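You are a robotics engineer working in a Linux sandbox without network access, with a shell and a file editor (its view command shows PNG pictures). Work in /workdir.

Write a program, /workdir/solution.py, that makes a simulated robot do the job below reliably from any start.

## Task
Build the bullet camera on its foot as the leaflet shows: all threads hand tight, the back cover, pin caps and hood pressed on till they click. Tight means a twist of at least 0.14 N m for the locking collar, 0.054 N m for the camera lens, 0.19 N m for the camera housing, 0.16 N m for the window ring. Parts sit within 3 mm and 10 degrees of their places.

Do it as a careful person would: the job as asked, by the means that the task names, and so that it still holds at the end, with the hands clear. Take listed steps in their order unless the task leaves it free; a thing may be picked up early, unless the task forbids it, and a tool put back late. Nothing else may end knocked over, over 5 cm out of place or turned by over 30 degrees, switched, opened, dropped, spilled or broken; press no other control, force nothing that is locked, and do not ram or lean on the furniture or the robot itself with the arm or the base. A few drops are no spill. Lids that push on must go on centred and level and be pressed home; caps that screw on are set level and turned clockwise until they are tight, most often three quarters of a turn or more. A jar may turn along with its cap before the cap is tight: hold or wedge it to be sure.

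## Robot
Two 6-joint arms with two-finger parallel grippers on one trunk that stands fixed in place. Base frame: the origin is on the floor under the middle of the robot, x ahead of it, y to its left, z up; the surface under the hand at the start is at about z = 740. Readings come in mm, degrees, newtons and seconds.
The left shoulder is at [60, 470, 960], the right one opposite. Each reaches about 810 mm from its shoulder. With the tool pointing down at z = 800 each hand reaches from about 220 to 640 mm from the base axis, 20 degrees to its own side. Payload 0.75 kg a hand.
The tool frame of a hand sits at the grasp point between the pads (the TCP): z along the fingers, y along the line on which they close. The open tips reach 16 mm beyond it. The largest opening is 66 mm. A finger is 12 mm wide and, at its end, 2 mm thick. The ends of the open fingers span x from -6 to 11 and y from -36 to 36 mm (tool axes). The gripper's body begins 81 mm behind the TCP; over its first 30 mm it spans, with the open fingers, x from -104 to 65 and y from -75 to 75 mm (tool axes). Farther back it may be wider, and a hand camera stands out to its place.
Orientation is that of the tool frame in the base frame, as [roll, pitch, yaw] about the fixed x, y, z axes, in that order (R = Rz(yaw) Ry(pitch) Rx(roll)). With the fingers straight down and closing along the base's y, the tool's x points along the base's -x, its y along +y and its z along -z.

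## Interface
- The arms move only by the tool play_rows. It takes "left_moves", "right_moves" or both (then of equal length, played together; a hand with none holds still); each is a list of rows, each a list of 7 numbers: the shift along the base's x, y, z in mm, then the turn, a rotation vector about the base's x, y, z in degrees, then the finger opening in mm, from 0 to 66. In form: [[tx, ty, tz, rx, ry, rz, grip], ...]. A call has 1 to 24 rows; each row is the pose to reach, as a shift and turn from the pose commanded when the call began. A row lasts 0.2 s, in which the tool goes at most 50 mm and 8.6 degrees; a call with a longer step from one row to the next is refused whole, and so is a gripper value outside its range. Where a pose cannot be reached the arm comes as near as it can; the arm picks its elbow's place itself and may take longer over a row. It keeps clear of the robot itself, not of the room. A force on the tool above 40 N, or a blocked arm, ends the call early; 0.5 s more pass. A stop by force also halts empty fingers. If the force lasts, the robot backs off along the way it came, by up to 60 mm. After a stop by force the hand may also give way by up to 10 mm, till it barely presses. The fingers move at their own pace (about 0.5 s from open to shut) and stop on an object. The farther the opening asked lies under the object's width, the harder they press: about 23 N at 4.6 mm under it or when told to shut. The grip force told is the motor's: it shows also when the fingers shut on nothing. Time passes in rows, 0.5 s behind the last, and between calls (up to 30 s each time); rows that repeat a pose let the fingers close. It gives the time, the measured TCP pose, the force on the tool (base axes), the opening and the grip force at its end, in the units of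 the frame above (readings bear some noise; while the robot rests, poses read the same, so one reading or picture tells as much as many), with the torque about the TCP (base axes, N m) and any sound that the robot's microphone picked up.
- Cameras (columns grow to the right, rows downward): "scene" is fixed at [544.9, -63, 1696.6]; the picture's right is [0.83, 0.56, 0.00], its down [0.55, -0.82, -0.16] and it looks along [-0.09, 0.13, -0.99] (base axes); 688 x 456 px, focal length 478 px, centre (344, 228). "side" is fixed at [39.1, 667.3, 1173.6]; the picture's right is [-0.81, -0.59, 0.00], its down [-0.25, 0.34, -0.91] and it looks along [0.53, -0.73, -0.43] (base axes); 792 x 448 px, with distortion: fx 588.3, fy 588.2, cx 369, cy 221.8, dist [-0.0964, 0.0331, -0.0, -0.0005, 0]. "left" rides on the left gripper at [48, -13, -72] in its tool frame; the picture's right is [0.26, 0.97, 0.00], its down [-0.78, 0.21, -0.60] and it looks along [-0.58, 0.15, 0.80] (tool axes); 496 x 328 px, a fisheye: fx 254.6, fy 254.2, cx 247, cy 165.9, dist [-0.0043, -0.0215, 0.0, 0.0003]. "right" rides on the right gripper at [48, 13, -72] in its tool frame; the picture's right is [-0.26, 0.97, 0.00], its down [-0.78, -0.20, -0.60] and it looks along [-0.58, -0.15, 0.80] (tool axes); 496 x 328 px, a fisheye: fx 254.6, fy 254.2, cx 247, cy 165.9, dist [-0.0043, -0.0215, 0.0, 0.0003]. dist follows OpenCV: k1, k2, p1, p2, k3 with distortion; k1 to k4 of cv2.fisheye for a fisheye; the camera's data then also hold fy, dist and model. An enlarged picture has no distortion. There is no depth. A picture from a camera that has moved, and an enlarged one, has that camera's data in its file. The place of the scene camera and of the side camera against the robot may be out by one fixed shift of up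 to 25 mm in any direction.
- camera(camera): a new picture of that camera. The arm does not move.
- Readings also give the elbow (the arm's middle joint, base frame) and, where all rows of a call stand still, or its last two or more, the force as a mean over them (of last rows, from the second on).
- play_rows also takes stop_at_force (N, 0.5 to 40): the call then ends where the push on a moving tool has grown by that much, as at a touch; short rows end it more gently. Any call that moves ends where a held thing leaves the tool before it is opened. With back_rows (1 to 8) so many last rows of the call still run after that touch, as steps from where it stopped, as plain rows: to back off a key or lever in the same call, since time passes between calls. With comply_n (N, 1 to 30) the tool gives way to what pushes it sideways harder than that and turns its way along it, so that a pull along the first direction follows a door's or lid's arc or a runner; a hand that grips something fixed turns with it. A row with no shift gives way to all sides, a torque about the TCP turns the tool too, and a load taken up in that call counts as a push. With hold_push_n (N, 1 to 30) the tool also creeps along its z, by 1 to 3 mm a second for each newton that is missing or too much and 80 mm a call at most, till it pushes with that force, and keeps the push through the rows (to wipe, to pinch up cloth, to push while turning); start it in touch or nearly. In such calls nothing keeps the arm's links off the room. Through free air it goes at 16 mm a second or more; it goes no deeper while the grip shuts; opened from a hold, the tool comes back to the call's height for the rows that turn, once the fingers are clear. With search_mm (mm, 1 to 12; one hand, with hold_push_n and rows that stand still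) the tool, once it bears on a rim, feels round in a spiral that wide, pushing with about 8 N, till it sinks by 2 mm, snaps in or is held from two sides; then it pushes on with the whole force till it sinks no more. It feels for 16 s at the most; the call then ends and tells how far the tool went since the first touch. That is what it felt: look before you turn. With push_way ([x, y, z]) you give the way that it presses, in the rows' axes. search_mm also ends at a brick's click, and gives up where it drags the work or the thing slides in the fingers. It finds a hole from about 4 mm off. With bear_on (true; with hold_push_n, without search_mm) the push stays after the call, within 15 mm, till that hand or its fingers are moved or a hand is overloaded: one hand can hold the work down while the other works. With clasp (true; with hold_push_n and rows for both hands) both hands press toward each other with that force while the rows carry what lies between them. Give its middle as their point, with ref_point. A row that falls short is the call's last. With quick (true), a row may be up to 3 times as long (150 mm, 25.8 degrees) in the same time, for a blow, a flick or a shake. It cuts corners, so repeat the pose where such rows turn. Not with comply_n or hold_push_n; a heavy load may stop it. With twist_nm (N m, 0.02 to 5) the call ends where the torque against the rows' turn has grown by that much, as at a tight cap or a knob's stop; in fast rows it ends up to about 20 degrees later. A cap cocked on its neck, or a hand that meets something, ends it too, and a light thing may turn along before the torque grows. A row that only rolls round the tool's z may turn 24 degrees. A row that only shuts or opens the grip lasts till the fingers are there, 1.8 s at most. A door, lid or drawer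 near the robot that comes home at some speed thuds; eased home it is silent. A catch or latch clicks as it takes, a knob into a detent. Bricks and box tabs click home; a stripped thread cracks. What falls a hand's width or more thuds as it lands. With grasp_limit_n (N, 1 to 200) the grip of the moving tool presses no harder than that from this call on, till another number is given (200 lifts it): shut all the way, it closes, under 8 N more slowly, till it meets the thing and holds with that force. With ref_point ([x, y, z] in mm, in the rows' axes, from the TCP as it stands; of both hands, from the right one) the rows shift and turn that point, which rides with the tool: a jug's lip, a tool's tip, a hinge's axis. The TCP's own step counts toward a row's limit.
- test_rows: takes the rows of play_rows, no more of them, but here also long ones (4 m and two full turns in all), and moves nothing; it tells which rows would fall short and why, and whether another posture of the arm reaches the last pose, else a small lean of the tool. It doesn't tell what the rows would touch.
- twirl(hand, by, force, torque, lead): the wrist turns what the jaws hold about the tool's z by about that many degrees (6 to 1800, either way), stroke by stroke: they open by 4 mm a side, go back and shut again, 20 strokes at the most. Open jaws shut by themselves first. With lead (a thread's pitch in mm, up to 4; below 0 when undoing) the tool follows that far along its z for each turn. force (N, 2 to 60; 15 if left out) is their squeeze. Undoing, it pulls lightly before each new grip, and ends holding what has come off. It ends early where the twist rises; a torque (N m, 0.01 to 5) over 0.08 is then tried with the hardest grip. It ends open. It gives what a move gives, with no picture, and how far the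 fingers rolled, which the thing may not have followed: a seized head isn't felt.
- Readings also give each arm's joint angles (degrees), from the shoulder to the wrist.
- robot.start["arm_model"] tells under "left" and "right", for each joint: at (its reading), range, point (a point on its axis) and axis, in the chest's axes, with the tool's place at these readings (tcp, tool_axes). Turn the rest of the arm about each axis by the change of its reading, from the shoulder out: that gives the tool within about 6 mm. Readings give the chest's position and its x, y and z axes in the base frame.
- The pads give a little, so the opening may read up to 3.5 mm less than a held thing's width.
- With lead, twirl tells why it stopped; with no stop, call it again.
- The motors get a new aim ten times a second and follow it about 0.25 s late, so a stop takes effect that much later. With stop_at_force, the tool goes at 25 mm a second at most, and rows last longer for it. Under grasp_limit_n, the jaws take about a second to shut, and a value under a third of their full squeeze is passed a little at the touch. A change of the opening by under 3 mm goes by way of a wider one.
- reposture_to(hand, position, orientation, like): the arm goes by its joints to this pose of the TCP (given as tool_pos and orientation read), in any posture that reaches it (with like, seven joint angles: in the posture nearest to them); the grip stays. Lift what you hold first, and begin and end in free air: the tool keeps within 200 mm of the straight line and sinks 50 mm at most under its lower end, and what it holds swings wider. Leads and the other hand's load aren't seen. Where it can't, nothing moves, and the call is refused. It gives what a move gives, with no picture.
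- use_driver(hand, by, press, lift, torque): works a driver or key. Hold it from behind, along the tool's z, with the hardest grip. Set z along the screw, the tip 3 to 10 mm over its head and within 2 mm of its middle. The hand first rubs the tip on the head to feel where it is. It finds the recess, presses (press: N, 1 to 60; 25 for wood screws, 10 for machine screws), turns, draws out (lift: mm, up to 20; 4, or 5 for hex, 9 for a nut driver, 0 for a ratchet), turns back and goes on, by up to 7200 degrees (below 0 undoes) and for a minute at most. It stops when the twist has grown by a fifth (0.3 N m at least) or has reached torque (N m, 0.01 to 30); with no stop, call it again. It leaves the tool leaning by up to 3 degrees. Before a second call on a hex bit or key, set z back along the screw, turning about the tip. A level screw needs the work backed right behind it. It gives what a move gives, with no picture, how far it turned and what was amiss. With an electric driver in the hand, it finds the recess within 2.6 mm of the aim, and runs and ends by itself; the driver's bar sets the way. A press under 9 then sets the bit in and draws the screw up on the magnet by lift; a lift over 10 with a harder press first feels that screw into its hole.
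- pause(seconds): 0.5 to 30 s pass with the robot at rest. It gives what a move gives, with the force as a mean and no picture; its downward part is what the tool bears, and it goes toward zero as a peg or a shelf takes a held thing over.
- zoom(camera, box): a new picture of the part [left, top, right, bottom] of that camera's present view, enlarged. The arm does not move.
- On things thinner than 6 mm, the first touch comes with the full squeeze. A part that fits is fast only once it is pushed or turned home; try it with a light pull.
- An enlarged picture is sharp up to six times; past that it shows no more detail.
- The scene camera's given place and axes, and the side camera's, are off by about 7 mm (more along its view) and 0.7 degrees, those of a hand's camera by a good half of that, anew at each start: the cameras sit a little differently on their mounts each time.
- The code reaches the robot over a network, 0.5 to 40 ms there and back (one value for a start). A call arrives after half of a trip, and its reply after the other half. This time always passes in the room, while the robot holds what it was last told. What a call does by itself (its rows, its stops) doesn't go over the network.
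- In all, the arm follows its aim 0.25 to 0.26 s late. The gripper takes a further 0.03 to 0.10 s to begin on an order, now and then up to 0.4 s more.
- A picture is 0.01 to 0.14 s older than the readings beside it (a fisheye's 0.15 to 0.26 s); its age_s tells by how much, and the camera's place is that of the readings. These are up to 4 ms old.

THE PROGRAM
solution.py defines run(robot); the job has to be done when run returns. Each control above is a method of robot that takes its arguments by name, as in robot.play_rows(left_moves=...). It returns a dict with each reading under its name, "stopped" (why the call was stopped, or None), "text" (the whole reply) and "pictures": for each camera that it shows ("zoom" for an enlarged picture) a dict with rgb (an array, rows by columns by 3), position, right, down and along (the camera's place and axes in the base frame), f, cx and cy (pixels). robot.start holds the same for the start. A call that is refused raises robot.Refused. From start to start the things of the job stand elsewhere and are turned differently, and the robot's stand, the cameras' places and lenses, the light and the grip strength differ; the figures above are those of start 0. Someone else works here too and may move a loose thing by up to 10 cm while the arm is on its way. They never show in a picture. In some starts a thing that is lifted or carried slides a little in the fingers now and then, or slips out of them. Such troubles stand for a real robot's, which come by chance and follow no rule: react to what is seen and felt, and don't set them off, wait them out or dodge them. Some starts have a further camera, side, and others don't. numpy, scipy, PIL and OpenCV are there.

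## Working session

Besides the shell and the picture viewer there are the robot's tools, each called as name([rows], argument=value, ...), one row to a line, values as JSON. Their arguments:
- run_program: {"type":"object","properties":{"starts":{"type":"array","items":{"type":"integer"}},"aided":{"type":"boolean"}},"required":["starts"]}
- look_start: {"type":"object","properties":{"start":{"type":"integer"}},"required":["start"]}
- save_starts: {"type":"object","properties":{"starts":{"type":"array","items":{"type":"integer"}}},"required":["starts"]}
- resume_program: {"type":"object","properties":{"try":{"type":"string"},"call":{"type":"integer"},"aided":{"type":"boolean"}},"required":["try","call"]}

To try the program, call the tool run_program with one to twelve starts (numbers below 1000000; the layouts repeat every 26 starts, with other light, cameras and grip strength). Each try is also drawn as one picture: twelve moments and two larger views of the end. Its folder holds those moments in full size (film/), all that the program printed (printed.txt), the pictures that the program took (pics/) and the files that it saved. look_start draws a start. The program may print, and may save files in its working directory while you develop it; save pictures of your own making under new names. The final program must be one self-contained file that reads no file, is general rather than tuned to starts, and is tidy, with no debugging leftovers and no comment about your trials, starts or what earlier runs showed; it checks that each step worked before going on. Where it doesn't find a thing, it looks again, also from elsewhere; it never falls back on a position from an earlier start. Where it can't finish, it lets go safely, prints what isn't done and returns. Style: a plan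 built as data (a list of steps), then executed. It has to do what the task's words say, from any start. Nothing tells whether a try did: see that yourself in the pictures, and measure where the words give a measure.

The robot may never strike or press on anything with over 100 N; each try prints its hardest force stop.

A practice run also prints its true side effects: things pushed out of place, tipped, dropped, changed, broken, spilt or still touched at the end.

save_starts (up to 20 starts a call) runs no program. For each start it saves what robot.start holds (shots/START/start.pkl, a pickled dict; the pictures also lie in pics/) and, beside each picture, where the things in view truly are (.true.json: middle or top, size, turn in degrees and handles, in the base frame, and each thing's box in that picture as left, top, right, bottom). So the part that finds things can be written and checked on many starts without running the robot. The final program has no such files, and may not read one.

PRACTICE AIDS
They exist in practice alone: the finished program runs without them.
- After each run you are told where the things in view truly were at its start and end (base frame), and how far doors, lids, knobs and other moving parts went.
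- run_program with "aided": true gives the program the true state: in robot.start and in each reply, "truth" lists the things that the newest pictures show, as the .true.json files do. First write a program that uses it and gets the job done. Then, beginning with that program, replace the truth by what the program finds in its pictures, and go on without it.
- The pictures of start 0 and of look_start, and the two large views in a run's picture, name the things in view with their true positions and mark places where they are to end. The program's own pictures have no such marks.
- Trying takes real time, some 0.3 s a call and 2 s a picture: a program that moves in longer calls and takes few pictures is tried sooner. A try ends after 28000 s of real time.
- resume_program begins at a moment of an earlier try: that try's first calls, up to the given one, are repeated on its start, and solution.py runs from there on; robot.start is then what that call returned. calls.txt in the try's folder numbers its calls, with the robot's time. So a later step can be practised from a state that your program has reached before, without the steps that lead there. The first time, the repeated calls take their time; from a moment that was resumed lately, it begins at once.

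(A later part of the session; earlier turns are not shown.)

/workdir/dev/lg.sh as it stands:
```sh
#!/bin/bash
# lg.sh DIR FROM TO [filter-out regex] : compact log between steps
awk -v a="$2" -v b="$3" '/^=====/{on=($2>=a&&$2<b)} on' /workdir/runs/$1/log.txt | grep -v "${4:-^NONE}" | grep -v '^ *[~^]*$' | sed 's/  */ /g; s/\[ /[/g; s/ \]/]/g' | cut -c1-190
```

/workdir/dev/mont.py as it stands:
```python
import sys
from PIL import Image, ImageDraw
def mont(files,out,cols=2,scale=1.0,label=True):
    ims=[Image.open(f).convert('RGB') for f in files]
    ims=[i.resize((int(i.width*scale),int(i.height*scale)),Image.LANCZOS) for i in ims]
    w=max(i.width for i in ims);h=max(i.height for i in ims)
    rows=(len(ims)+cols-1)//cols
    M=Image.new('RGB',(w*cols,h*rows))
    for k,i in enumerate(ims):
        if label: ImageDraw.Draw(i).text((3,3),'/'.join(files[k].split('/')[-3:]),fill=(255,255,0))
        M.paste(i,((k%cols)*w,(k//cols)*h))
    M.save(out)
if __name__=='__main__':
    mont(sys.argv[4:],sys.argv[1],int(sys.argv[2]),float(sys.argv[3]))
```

resume_program(try="027_start9", call=157, aided=true)

```text
start 9: the program ran to its end; ended at 434 s after 206 calls; force stops 0; side effects: cam back is still touched; picture: runs/029_start9/film.png
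truly, at the start (base frame, mm): sealing ring middle [575.0, 251.0, 760.0], turned -90.0 degrees; power board middle [485.0, 255.0, 763.0], turned -90.0 degrees; sensor board middle [395.0, 255.0, 763.0], turned -90.0 degrees; infrared board middle [395.0, 175.0, 762.0], turned -90.0 degrees; short spacer middle [476.0, 0.0, 755.0], turned 23.0 degrees; short spacer middle [462.0, 140.0, 755.0], turned -97.0 degrees; short spacer middle [614.0, 192.0, 755.0], turned 20.0 degrees; short spacer middle [347.0, 96.0, 755.0], turned -21.0 degrees; locking collar middle [330.0, 2.0, 756.0], turned 167.0 degrees; back cover middle [322.0, 174.0, 788.0], turned 20.0 degrees; camera lens middle [413.0, -113.0, 763.0], turned -51.0 degrees; pin cap middle [445.0, 167.0, 756.0], turned 155.0 degrees; pin cap middle [301.0, -175.0, 746.0], turned -172.0 degrees; camera housing middle [331.0, -94.0, 777.0], turned -17.0 degrees; window ring middle [597.0, -105.0, 758.0], turned -60.0 degrees; sun hood middle [383.0, -263.0, 773.0], turned 79.0 degrees
truly, at the end (base frame, mm): sealing ring middle [576.0, 251.0, 760.0], turned -90.0 degrees; power board middle [486.0, 255.0, 763.0], turned -90.0 degrees; sensor board middle [396.0, 255.0, 763.0], turned -90.0 degrees; infrared board middle [396.0, 175.0, 762.0], turned -90.0 degrees; short spacer middle [476.0, 0.0, 755.0], turned 23.0 degrees; short spacer middle [463.0, 140.0, 755.0], turned -97.0 degrees; short spacer middle [615.0, 192.0, 755.0], turned 20.0 degrees; short spacer middle [348.0, 96.0, 755.0], turned -21.0 degrees; locking collar middle [530.0, 19.0, 786.0], turned 121.0 degrees; back cover middle [535.0, 17.0, 857.0], turned -89.0 degrees; camera lens middle [413.0, -113.0, 763.0], turned -51.0 degrees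; pin cap middle [446.0, 167.0, 756.0], turned 155.0 degrees; pin cap middle [301.0, -175.0, 746.0], turned -172.0 degrees; camera housing middle [331.0, -94.0, 777.0], turned -17.0 degrees; window ring middle [597.0, -105.0, 758.0], turned -60.0 degrees; sun hood middle [383.0, -263.0, 773.0], turned 79.0 degrees
```

```bash
cd /workdir; dev/lg.sh 029_start9 1 2 | head -120 | cut -c1-130; python dev/mont.py /tmp/a.png 4 0.7 runs/029_start9/v00[2-5]*.jpg
```

```text
===== 1
plan cover direct 1.15 best 1.15 left lean 25 goal [0. 0. 26.] yaw 0 t 250.9
seen v1 cover 0.93/283 [-1.4 -1. -0. -0.2 0.1 -0.] at [-209.4 153. -0.] tilt 0.2 TRUE -208 154 0.0 y110 t0
settled 5 [-0.24 -0.29 0.01]
closed 47.4
--- trial 0
stack v2 0.88/506 [-0.1 -0. -0.3 -0.1 -0.2 -0.1] at [-0.1 -0. 29.7] tilt 0.3 [0.5 -2.8 -0.4]
held v2 cover 0.80/523 [0.5 -0.5 -0. -0.4 -0.6 0.4] at [2.1 2.1 51.1] tilt 1.0 TRUE 3 2 51.0 y0 t1
settled 2 [0.32 0.05 -0.82]
unsettled [-0.29 -0.25 2.95]
lower 0 [-0.61 -0.2 9.94] [12. -10.7 -1.1]
lower 0 [-0.14 -0.78 7.6] [7.7 -6.8 -0.2]
lower 0 [-0.05 -0.93 5.79] [7.4 -7.9 1.]
lower 0 [1.1 -1.05 5.28] [7.7 -7.2 3.5]
lower 0 [0.06 0.23 4.5] [-0.9 1.3 -0.1]
lower 0 [-0.23 0.55 1.3] [8.3 -7.4 -0.1]
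lower 0 [-0.48 1.06 -3.5] [-14.7 11.7 0.8]
stack v4 0.81/366 [-0.6 0.6 -0.2 -0.2 -0.1 0.3] at [-0.6 0.6 29.8] tilt 0.3 [0.5 -3.1 -0.4]
held v4 cover 0.84/466 [-0.6 0.4 -0.1 0.7 1.1 0.2] at [-1.1 0.7 31.9] tilt 1.0 TRUE 1 0 32.0 y0 t2
inserted -3.5 [-0.56 0.15 6.07 1.05 0.78 0.47]
--- trial 1
stack v6 0.87/513 [0.2 -0.3 -0.3 -0.1 -0.3 0.2] at [-0.2 0.2 29.7] tilt 0.3 [0.4 -3. -0.3]
held v6 cover 0.81/524 [-0.1 0.1 0.1 0. -0. 0.1] at [0.7 0.9 51.7] tilt 0.1 TRUE 2 1 52.0 y1 t1
settled 0 [0.88 0.7 2.95]
settled 7 [-0.36 -0.22 1.63]
lower 0 [-0.41 -0.28 8.33] [-13.5 13. 1.2]
lower 0 [0. -0.87 6.22] [9.3 -9.6 1.5]
lower 0 [-0. -0.77 6.02] [-14.7 12.7 1.7]
lower 1 [-0.29 -0.59 6.7] [-14.1 12.1 0.3]
lower 2 [1.53 -0.47 6.18] [-14.5 13. 1.]
lower 3 [-0.16 0.85 5.55] [-4.1 5.1 -2.2]
lower 0 [1.24 -0.52 5.28] [11.6 -12.8 2.8]
lower 1 [-0.58 0.57 4.67] [-7.2 8.9 -1.3]
lower 0 [0.24 -0.7 5.32] [-11.5 10.7 1.9]
lower 1 [-0.08 -0.12 5.1] [-6.6 4.6 -0.8]
lower 2 [0.66 -0.1 4.99] [-15.6 13.9 0.4]
lower 3 [-0.5 1.02 4.58] [-9.5 10.2 -1.9]
lower 4 [1.19 -1.02 5.12] [-14.3 14.4 3.2]
lower 5 [0.3 0.44 5.75] [-11.1 8.7 -1.7]
lower 6 [2.06 -1.73 5.4] [12. -10.8 3.2]
lower 7 [-0.25 0.73 4.84] [-6.6 6. -3.6]
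lower 0 [0.45 -0.2 2.7] [9.4 -9.7 0.2]
lower 0 [0.7 -0.57 1.69] [8.1 -7.4 1.4]
lower 0 [0.44 -0.2 1.5] [4.5 -3.8 -2.3]
lower 1 [-0.22 0.57 1.66] [-9.4 11.2 -0.7]
lower 2 [0.44 0.07 -0.11] [-14.7 12.1 1.4]
stack v8 0.87/393 [-0.2 0.3 0.2 -0.1 0.1 0.1] at [-0.3 0.4 30.2] tilt 0.1 [0.6 -3. -0.8]
held v8 cover 0.80/476 [-1.2 0.7 0.3 1.1 1.5 0.3] at [-0.4 0.1 35.7] tilt 2.8 TRUE 2 -2 35.0 y0 t4
inserted -0.11 [-0.08 -0.36 9.53 1.92 2.14 0.25]
--- trial 2
stack v10 0.86/512 [0.3 -0.3 -0.2 -0.1 -0.2 0.1] at [-0.1 0.1 29.8] tilt 0.2 [0.5 -3. -0.3]
held v10 cover 0.82/529 [0.1 -0. -0.3 0.1 0.1 0.1] at [-0.4 1.1 50.4] tilt 0.4 TRUE 1 0 51.0 y0 t1
settled 0 [-0.36 1.02 1.65]
settled 10 [0.17 0.01 -0.09]
lower 0 [0.16 -0.09 8.51] [-9.3 9.8 1.]
lower 0 [0.25 -0.09 7.51] [-10.3 9. 1.1]
lower 0 [0.44 -0.05 5.13] [-14. 12.7 0.4]
lower 0 [1.42 -1.02 5.11] [11.3 -9.8 3.8]
lower 1 [-0.27 -0.18 4.47] [-1.9 3.4 -1.5]
lower 0 [-0.2 -0.42 3.29] [-10.6 10.4 2.1]
lower 0 [-0.13 -0.37 0.48] [9. -6.9 0.7]
stack v12 0.83/386 [0.3 -0.4 0.4 -0. 0.1 -0.1] at [0.3 -0.4 30.4] tilt 0.1 [0.7 -2.8 -1.]
held v12 cover 0.81/483 [-0.7 0.4 0.2 0.6 0.8 0.1] at [-0.4 -0.8 36.3] tilt 1.7 TRUE 1 -2 36.0 y1 t2
inserted 0.48 [-0.7 -0.39 9.9 1.25 1.02 0.2]
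--- trial 3
stack v14 0.88/530 [-0.5 0.2 -0.1 -0.1 -0.3 -0.2] at [-0.2 -0.2 29.9] tilt 0.3 [0.4 -2.7 -0.3]
held v14 cover 0.79/533 [0.1 0. -0.2 0.1 0.1 0.1] at [0.8 -0.3 52.8] tilt 0.5 TRUE 2 -1 53.0 y0 t1
settled 0 [0.98 -0.09 3.95]
settled 11 [-0.03 -0.23 -1.71]
lower 0 [-0.26 -0.09 5.09] [8.3 -8.2 1.4]
lower 0 [0.03 0.1 4.69] [-13.3 12.8 3.2]
lower 0 [0.13 0. 4.69] [-11.5 11. 3.8]
lower 1 [-0.76 0.69 4.52] [-11.5 13.4 0.7]
lower 2 [0.89 -0.05 5.07] [-15.2 14.6 2.6]
lower 3 [-1.02 0.12 4.83] [-9.6 11. -1.3]
lower 4 [1.42 -0.51 4.74] [-13.8 13.2 4.3]
lower 5 [0.32 0.62 4.69] [-5. 4.9 -1.7]
lower 6 [0.97 -0.79 4.71] [-11.1 11.1 3.7]
lower 7 [0.42 0.53 4.49] [-5.6 4.8 -2.1]
lower 8 [0.53 0.31 0.8] [9.6 -7.8 -0.5]
lower 0 [0.5 0.52 0.68] [-1.8 0.3 -0.4]
stack v16 0.82/394 [0.5 -0.1 0.4 -0.1 0.1 -0.3] at [0.4 -0.4 30.4] tilt 0.2 [0.7 -3. -0.9]
held v16 cover 0.80/486 [-1. 0.7 0.4 0.9 1.3 0.3] at [-0.3 -0.2 36.6] tilt 2.8 TRUE 2 -2 36.0 y1 t3
inserted 0.68 [-0.65 0.12 10.19 2.06 1.88 0.77]
--- trial 4
stack v18 0.89/571 [-0. 0.2 -0.1 -0. -0.3 0.6] at [0.3 -0.2 29.9] tilt 0.3 [0.4 -2.9 -0.5]
held v18 cover 0.81/531 [0. 0. -0.3 0.2 0.2 0.] at [3.2 -2.2 55.4] tilt 0.2 TRUE 4 -3 55.0 y0 t0
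settled 1 [-0.14 1.58 4.4]
settled 11 [0.24 -0.04 0.1]
lower 0 [-0.95 0.4 5.68] [6.8 -8. -0.6]
lower 0 [0.01 -0.19 4.78] [-10.5 9.7 3.8]
lower 0 [0.11 -0.29 4.78] [-10.5 10.5 4.5]
lower 1 [0.13 -0.15 4.85] [-6.6 6.5 1.]
lower 2 [0.23 -0.22 4.72] [-13.9 11.5 3.2]
lower 3 [-1.08 1.15 4.23] [-10. 10.7 0.]
lower 4 [-0.36 0.33 0.83] [-13.4 13. 2.7]
lower 0 [-0.2 0.16 0.93] [-6.7 6.8 0.8]
lower 1 [-0.36 0.33 0.93] [-6.7 7.1 -1.2]
lower 2 [-0.29 0.29 -1.44] [-13.8 11.5 2.9]
stack v20 0.79/386 [0.1 -0.2 0.2 0.1 0.3 -0.9] at [0.6 -0.5 30.2] tilt 0.3 [0.8 -3.1 -0.3]
held v20 cover 0.84/479 [-0. 0.1 -0.2 0.2 0.2 0.] at [0.7 -1. 34.2] tilt 1.4 TRUE 3 -2 34.0 y0 t2
inserted -1.44 [0.13 -0.6 7.99 0.9 0.75 0.37]
--- trial 5
stack v22 0.88/551 [-0.1 0. -0.1 -0. -0.2 0.1] at [0.3 -0.4 29.9] tilt 0.2 [0.8 -3. -0.4]
held v22 cover 0.80/537 [-0.2 0.1 0.2 0.1 0.1 0.1] at [1.4 -0.8 53.4] tilt 0.3 TRUE 2 -1 53.0 y-1 t0
settled 0 [1.11 -0.46 4.43]
settled 11 [0.4 0.27 -1.05]
lower 0 [-0.19 1.08 4.58] [-13.9 12.7 0.8]
lower 0 [-0.1 0.45 4.56] [-13.9 13.6 4.3]
lower 1 [-0.11 -0.01 4.71] [-7.1 8.5 1.9]
lower 2 [0.87 -0.38 4.56] [-15.1 12.1 3.9]
lower 3 [-0.52 0.73 4.54] [-7.2 8.2 -2.]
lower 4 [0.23 -0.09 3.03] [-10.2 9.7 1.6]
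lower 0 [-0.37 0.08 -0.19] [7.8 -7.7 -0.6]
stack v24 0.81/391 [-0.2 -0.1 0.4 -0.1 0.1 0.1] at [0.2 -0.5 30.4] tilt 0.2 [1.1 -2.8 -0.9]
held v24 cover 0.83/487 [-0.9 0.7 0.2 0.9 1.2 0.2] at [-0.5 -0.6 35.5] tilt 2.0 TRUE 2 -2 35.0 y0 t3
inserted -0.19 [-0.67 -0.12 9.11 1.57 1.23 0.24]
```

View /tmp/a.png

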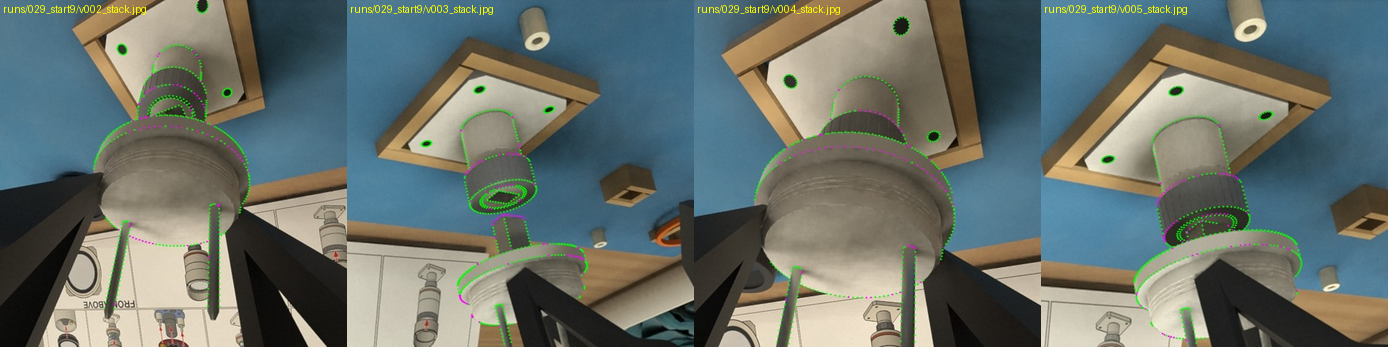

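```bash
cd /workdir; ls; ls src dev; wc -l src/*.py
```

```text
__pycache__
dev
pics
runs
shots
solution.py
src
start0
dev:
__pycache__
build.py
cal1.py
draw.py
exp.py
fing1.py
fing2.py
fitplay.py
kin.py
kin2.py
kin3.py
lead1.py
lead2.py
lg.sh
lib.py
loc1.py
m1.py
mk.sh
mont.py
plant.py
plot.py
prof.py
prof2.py
rd.py
resid.py
ser.py
show.py
tab.py
x_a.py
x_b.py
x_base.py
x_c.py
x_d.py
x_play.py

src:
a_maths.py
b_shapes.py
c_parts.py
d_vision.py
e_kinematics.py
f_calibration.py
g_gripper.py
h_arm.py
i_bench.py
j_planning.py
k_handling.py
l_fitting.py
m_plan.py
   87 src/a_maths.py
  164 src/b_shapes.py
  104 src/c_parts.py
  164 src/d_vision.py
   60 src/e_kinematics.py
   88 src/f_calibration.py
   44 src/g_gripper.py
  223 src/h_arm.py
   85 src/i_bench.py
   81 src/j_planning.py
  195 src/k_handling.py
  187 src/l_fitting.py
   21 src/m_plan.py
 1503 total
```

```bash
cd /workdir; cat src/a_maths.py src/b_shapes.py src/c_parts.py
```

```text
"""Build the bullet camera on its foot, in the order of the leaflet.

Lengths are in mm, angles in degrees, poses are 4 x 4 matrices.
"""
import functools
import itertools
from dataclasses import dataclass, field

import cv2
import numpy as np
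from scipy.spatial import ConvexHull
from scipy.spatial.transform import Rotation

cv2.setNumThreads(1)


# ---------------------------------------------------------------- poses

UP = np.array([0.0, 0.0, 1.0])
norm = np.linalg.norm


def unit(v):
    v = np.asarray(v, float)
    return v / (norm(v, axis=-1, keepdims=True) + 1e-12)


def rot(vector):
    return cv2.Rodrigues(np.radians(np.asarray(vector, float)))[0]


def rotvec(R):
    return np.degrees(Rotation.from_matrix(R[:3, :3]).as_rotvec())


def pose(p=(0, 0, 0), R=None):
    T = np.eye(4)
    T[:3, 3] = p
    if R is not None:
        T[:3, :3] = R
    return T


def turn(x=0.0, y=0.0, z=0.0):
    return pose(R=rot([x, y, z]))


def lift(z):
    return pose((0, 0, z))


def inv(T):
    return pose(-T[:3, :3].T @ T[:3, 3], T[:3, :3].T)


def apply(T, points):
    return np.asarray(points, float) @ T[:3, :3].T + T[:3, 3]


def nudged(T, step):
    """T shifted by step[:3] and turned about its own origin by step[3:], both in outer axes."""
    return pose(T[:3, 3] + step[:3], rot(step[3:]) @ T[:3, :3])


def gap(A, B):
    """The step that nudges A into B."""
    return np.r_[B[:3, 3] - A[:3, 3], rotvec(B[:3, :3] @ A[:3, :3].T)]


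def swing(a, b):
    """The shortest turn that takes direction a to direction b."""
    axis = np.cross(a, b)
    if norm(axis) < 1e-9:
        axis = np.cross(a, [0.6, 0.8, 0.0]) + np.cross(a, [0.0, 0.0, 0.1])
    return rot(unit(axis) * angle(a, b))


def angle(a, b):
    return float(np.degrees(np.arccos(np.clip(unit(a) @ unit(b), -1, 1))))


def wrap(a, period=360.0):
    return (a + period / 2) % period - period / 2


def yaw_of(T):
    return float(np.degrees(np.arctan2(T[1, 0] - T[0, 1], T[0, 0] + T[1, 1])))
# ---------------------------------------------------------------- shapes

class Shape:
    """A rigid shape: turned profiles and convex blocks, with points along its edges.

    An edge point holds its place, its tangent, the normals of the two faces that meet there,
    whether it shows as a crease (and not only as an outline), and a tag.
    """

    def __init__(self, step=1.5):
        self.step = step
        self.bands = np.zeros((0, 6))       # x, y, r0, z0, r1, z1
        self.walls = []                     # x, y, r, z0, z1, tag
        self.blocks = []                    # planes n . p + d <= 0
        self.facets = []                    # the blocks' triangles
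        self.edges = np.zeros((0, 14))
        self.tags = []

    def _tag(self, name):
        self.tags.append(name)
        return len(self.tags) - 1

    def _add(self, points, tangent, face_a, face_b, crease, name):
        columns = [np.broadcast_to(v, points.shape) for v in (points, tangent, face_a, face_b)]
        marks = np.tile([crease, self._tag(name)], (len(points), 1))
        self.edges = np.vstack([self.edges, np.hstack(columns + [marks])])

    def circle(self, r, z, at=(0, 0), faces=((0, 1), (0, 1)), crease=True):
        count = int(np.clip(2 * np.pi * r / self.step, 16, 120))
        a = np.arange(count) * 2 * np.pi / count
        out = np.c_[np.cos(a), np.sin(a), 0 * a]
        self._add(out * r + [*at, z], np.cross(UP, out), *(out * n[0] + UP * n[1] for n in faces),
                  crease, f"circle {r} {z} {at}")
        return self

    def ring(self, r, *heights):
        """Lines that run round a wall."""
        for z in heights:
            self.circle(r, z, faces=((1, 0), (1, 0)))
        return self

    def line(self, a, b, faces=(UP, UP), crease=True):
        a, b = np.array(a, float), np.array(b, float)
        count = int(np.clip(norm(b - a) / self.step, 3, 100))
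        t = (np.arange(count) + 0.5)[:, None] / count
        self._add(a + t * (b - a), unit(b - a), *faces, crease, f"line {a} {b}")
        return self

    def lathe(self, profile, at=(0, 0)):
        """A turned solid. The corners (r, z[, mark]) go up the outside and down the inside.

        The mark "crease" makes a corner show from all sides, "hidden" keeps it and the wall above
        it out of the edges.
        """
        corners = np.array([c[:2] for c in profile], float)
        ahead = np.roll(corners, -1, axis=0)
        normals = unit(np.c_[ahead[:, 1] - corners[:, 1], corners[:, 0] - ahead[:, 0]])
        for i, ((r, z), (r1, z1)) in enumerate(zip(corners, ahead)):
            mark = profile[i][2:]
            if r > 0 or r1 > 0:
                self.bands = np.vstack([self.bands, [*at, r, z, r1, z1]])
            if "hidden" in mark:
                continue
            if r > 0.5:
                self.circle(r, z, at, (normals[i - 1], normals[i]), "crease" in mark)
            if r == r1 and z1 > z + 1.4:
                self.walls.append((*at, r, z, z1, self._tag(f"wall {r} {z} {at}")))
        return self

    def block(self, corners):
        hull = ConvexHull(np.array(corners, float))
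        self.blocks.append(np.unique(hull.equations.round(6), axis=0))
        self.facets.append(hull.points[hull.simplices])
        return self

    def box(self, x, y, z, crease=True, edges=True):
        spans = np.array([sorted(x), sorted(y), sorted(z)], float)
        self.block(list(itertools.product(*spans)))
        for axis, i, j in itertools.product(range(3 if edges else 0), (0, 1), (0, 1)):
            u, v = (axis + 1) % 3, (axis + 2) % 3
            ends = np.zeros((2, 3))
            ends[:, axis], ends[:, u], ends[:, v] = spans[axis], spans[u, i], spans[v, j]
            self.line(*ends, (np.eye(3)[u] * (2 * i - 1), np.eye(3)[v] * (2 * j - 1)), crease)
        return self

    def include(self, other, T):
        """Take in another shape, which stands upright at T."""
        first = len(self.tags)
        self.tags += other.tags
        e = other.edges
        turned = [e[:, i:i + 3] @ T[:3, :3].T for i in (3, 6, 9)]
        self.edges = np.vstack([self.edges, np.hstack([apply(T, e[:, :3]), *turned, e[:, 12:] + (0, first)])])
        for x, y, r0, z0, r1, z1 in other.bands:
            x, y, z = apply(T, (x, y, 0))
            self.bands = np.vstack([self.bands, (x, y, r0, z0 + z, r1, z1 + z)])
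        for x, y, r, z0, z1, tag in other.walls:
            x, y, z = apply(T, (x, y, 0))
            self.walls.append((x, y, r, z0 + z, z1 + z, tag + first))
        self.blocks += [planes @ inv(T) for planes in other.blocks]
        return self

    def surface(self, step, blocks=slice(None)):
        """Points all over the shape, about step apart."""
        points = [np.zeros((0, 3))]
        for x, y, r0, z0, r1, z1 in self.bands:
            for r, z in np.linspace((r0, z0), (r1, z1), int(np.hypot(r1 - r0, z1 - z0) / step) + 2):
                a = np.linspace(0, 2 * np.pi, int(2 * np.pi * r / step) + 4, endpoint=False)
                points.append(np.c_[x + r * np.cos(a), y + r * np.sin(a), z + 0 * a])
        for a, b, c in itertools.chain(*self.facets[blocks]):
            count = int(max(norm(b - a), norm(c - a), norm(c - b)) / step) + 1
            u, v = np.array([(i, j) for i in range(count + 1) for j in range(count + 1 - i)]).T[..., None] / count
            points.append(a + u * (b - a) + v * (c - a))
        points = np.vstack(points)
        return points[np.unique(np.round(points / (0.6 * step)), axis=0, return_index=True)[1]]

    def outline(self, eye):
        """The edge points that face the eye: places, tangents, outward directions and tags."""
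        e = self.edges
        sight = unit(eye - e[:, :3])
        a, b = (sight * e[:, 6:9]).sum(1), (sight * e[:, 9:12]).sum(1)
        front, back = np.maximum(a, b), np.minimum(a, b)
        e = e[(front > 0.08) & ((back < 0) | (e[:, 12] > 0))]
        parts = [np.c_[e[:, :6], unit(e[:, 6:9] + e[:, 9:12]), e[:, 13]]]
        for x, y, r, z0, z1, tag in self.walls:
            d = eye[:2] - (x, y)
            if norm(d) < max(1.1 * r, 0.12 * abs(eye[2] - z0)):
                continue
            count = int(max(2, (z1 - z0) / self.step))
            rows = np.zeros((2, count, 10))
            for row, side in zip(rows, (-1, 1)):
                a = np.arctan2(d[1], d[0]) + side * np.arccos(r / norm(d))
                row[:] = (x + r * np.cos(a), y + r * np.sin(a), 0, 0, 0, 1, np.cos(a), np.sin(a), 0, tag)
                row[:, 2] = z0 + (z1 - z0) * (np.arange(count) + 0.5) / count
            parts.append(rows.reshape(-1, 10))
        rows = np.vstack(parts)
        return rows[:, :3], rows[:, 3:6], rows[:, 6:9], rows[:, 9].astype(int)

    def hides(self, points, eye):
        """Which of the points this shape hides from the eye."""
        ray = eye - points
        hidden = np.zeros(len(points), bool)
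        if len(self.bands):
            x, y, r0, z0, r1, z1 = self.bands.T
            px, py, pz = points[:, :1] - x, points[:, 1:2] - y, points[:, 2:]
            dx, dy, dz = ray[:, :1], ray[:, 1:2], ray[:, 2:] + 1e-9
            flat = z0 == z1
            t = (z0 - pz) / dz
            r = np.hypot(px + t * dx, py + t * dy)
            hit = flat & (t > 0) & (t < 1) & ((r - r0) * (r - r1) < 0)
            slope = (r1 - r0) / np.where(flat, 1, z1 - z0)
            pr, dr = r0 + slope * (pz - z0), slope * dz
            a, b, c = dx * dx + dy * dy - dr * dr + 1e-9, px * dx + py * dy - pr * dr, px * px + py * py - pr * pr
            square = b * b - a * c
            for side in (-1, 1):
                t = (side * np.sqrt(np.abs(square)) - b) / a
                z = pz + t * dz
                hit |= (square > 0) & (t > 0) & (t < 1) & ((z - z0) * (z - z1) < 0)
            hidden |= hit.any(1)
        for planes in self.blocks:
            height, rate = points @ planes[:, :3].T + planes[:, 3], ray @ planes[:, :3].T + 1e-9
            t = -height / rate
            enter, leave = np.where(rate < 0, t, 0).max(1), np.where(rate > 0, t, 1).min(1)
            hidden |= np.maximum(enter, 0) < np.minimum(leave, 1)
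        return hidden
# ---------------------------------------------------------------- the kit
# A part's frame has z along its axis, from its lowest face up. The kit's frame lies on the mat
# under the foot, with x towards the leaflet.

CREASE, HIDDEN = "crease", "hidden"
PINS = ((0, -17), (0, 17))
MAT = (-210, 110), (-300, 300)
TABLE = -10.0


def tube(r, z0, z1, bore=0.0, mark=()):
    return [(bore, z0), (r, z0), (r, z1, *mark), (bore, z1, *mark)]


def foot_shape():
    s = Shape().box((-28, 28), (-28, 28), (0, 7), edges=False)
    s.lathe([(0, 7), (12, 7), (12, 29.7), (9.9, 30, HIDDEN), (9.9, 40.5, HIDDEN), (9.4, 42, CREASE), (0, 42)])
    corners = [(4.3, 6.3, 42), (-4.3, 6.3, 42), (-4.3, -6.3, 42), (4.3, -6.3, 42)]
    for i, at in enumerate(itertools.product((-20, 20), repeat=2)):
        s.circle(2.25, 7.2, at).line(corners[i - 1], corners[i])
    return s


def cover_shape():
    s = Shape().box((-4, 4), (-6, 6), (0, 25))
    s.lathe([(0, 25), (27.8, 25), (27.8, 25.3, HIDDEN), (28, 25.4), (28, 30, CREASE), (24.7, 30, HIDDEN), (24.7, 39), (23, 41), (0, 41)])
    for at in PINS:
        s.lathe([(0, 41), (1.5, 41), (1.5, 73.5), (0.5, 76), (0, 76)], at)
    return s


def board_shape():
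    s = Shape().lathe(tube(22.3, 0, 1.6))
    for at in PINS:
        s.circle(1.95, 1.6, at)
    return s


def power_shape():
    s = board_shape().box((-9, 9), (-7, 7), (1.6, 10.1))
    for x in (-5.7, 5.7):
        s.line((x, -7, 10.3), (x, 7, 10.3))
    return s


def infrared_shape():
    s = board_shape().lathe([(9, 1.6), (12, 1.6, CREASE), (12, 8.6, CREASE), (9, 8.6, CREASE)])
    for a in np.radians([middle + off for middle in (0, 180) for off in (-50, -25, 0, 25, 50)]):
        s.lathe([(*corner, HIDDEN) for corner in tube(2.5, 1.6, 7)], (17 * np.cos(a), 17 * np.sin(a)))
    return s


def hood_shape():
    s = Shape().lathe([(28.7, 0), (31.25, 0), (31.25, 28.5), (25.65, 28.5, CREASE), (25.65, 26.3), (28.7, 26.3, HIDDEN)])
    arc = np.radians(np.linspace(-84, 84, 9))
    rim = np.c_[np.cos(arc), np.sin(arc), 0 * arc]
    top = 32.8, 40.3, 44.3, 46.6, 47.2, 46.6, 44.3, 40.3, 32.8
    for i in range(8):
        s.block([r * rim[j] + UP * z for r in (28.9, 31.2) for j in (i, i + 1) for z in (28.5, top[j] - 0.1)])
        for r, side in ((31.4, 1), (28.7, -1)):
            s.line(*(r * rim[j] + UP * top[j] for j in (i, i + 1)), (side * unit(rim[i] + rim[i + 1]), UP))
    return s


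def kit_shape():
    s = Shape(2.5).box(*MAT, (TABLE, 0), edges=False)
    corners = [(MAT[0][i], MAT[1][j], 0) for i, j in ((0, 0), (1, 0), (1, 1), (0, 1))]
    for i in range(4):
        s.line(corners[i - 1], corners[i])
    for (x, y), (a, b), height in NESTS:
        s.box((x - a, x + a), (y - b, y + b), (0, height))
    for y in (223, 247):
        s.box((14, 76), (y - 3, y + 3), (0, 8))
    return s


def stands_shape():
    s = Shape()
    for kind in ("power", "sensor", "infrared"):
        s.lathe(tube(20, 0, 8), STANDS[kind][:2])
    return s


STANDS = {"seal": (45, 231, 8), "power": (-45, 235, 8), "sensor": (-135, 235, 8), "infrared": (-135, 155, 8)}
NESTS = (((0, 0), (36.5, 36.5), 7.2), ((20, 125), (10.2, 12.2), 14.0), ((-75, -85), (12.2, 12.2), 5.2))

SHAPES = {
    "kit": kit_shape(),
    "stands": stands_shape(),
    "foot": foot_shape(),
    "collar": Shape().lathe([(10.3, 0), (14.9, 0), (14.9, 12, CREASE), (10.3, 12, CREASE)]),
    "cover": cover_shape(),
    "seal": Shape().lathe(tube(28, 0, 4, 25.2)),
    "power": power_shape(),
    "sensor": board_shape().lathe([(6.3, 1.6), (9, 1.6, CREASE), (9, 9.6, CREASE), (7.1, 10, CREASE)]),
    "infrared": infrared_shape(),
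    "spacer": Shape(0.8).lathe([(1.95, 0), (4.65, 0), (4.65, 10.7, CREASE), (2.6, 11, HIDDEN), (1.95, 10.3, CREASE)]),
    "cap": Shape(0.8).lathe([(0, 0), (4.45, 0), (4.45, 11.1, CREASE), (3.6, 12), (0, 12)]).ring(4.45, 8.5),
    "lens": Shape(1).lathe([(0, 0), (5.9, 0), (5.9, 6, HIDDEN), (8, 6), (8, 25), (7, 26), (0, 26)]).ring(8.1, 13.2, 14.4),
    "housing": Shape(2).lathe([(25, 0), (28, 0), (28, 53.4, CREASE), (27.4, 54), (26, 54, HIDDEN), (25, 53, CREASE)]),
    "window": Shape().lathe([(0, 0), (24.5, 0), (24.5, 7, HIDDEN), (28, 7), (28, 15.5, CREASE), (27.5, 16),
                             (21.2, 16, CREASE), (21.2, 14, CREASE), (0, 14)]),
    "hood": hood_shape(),
}
```

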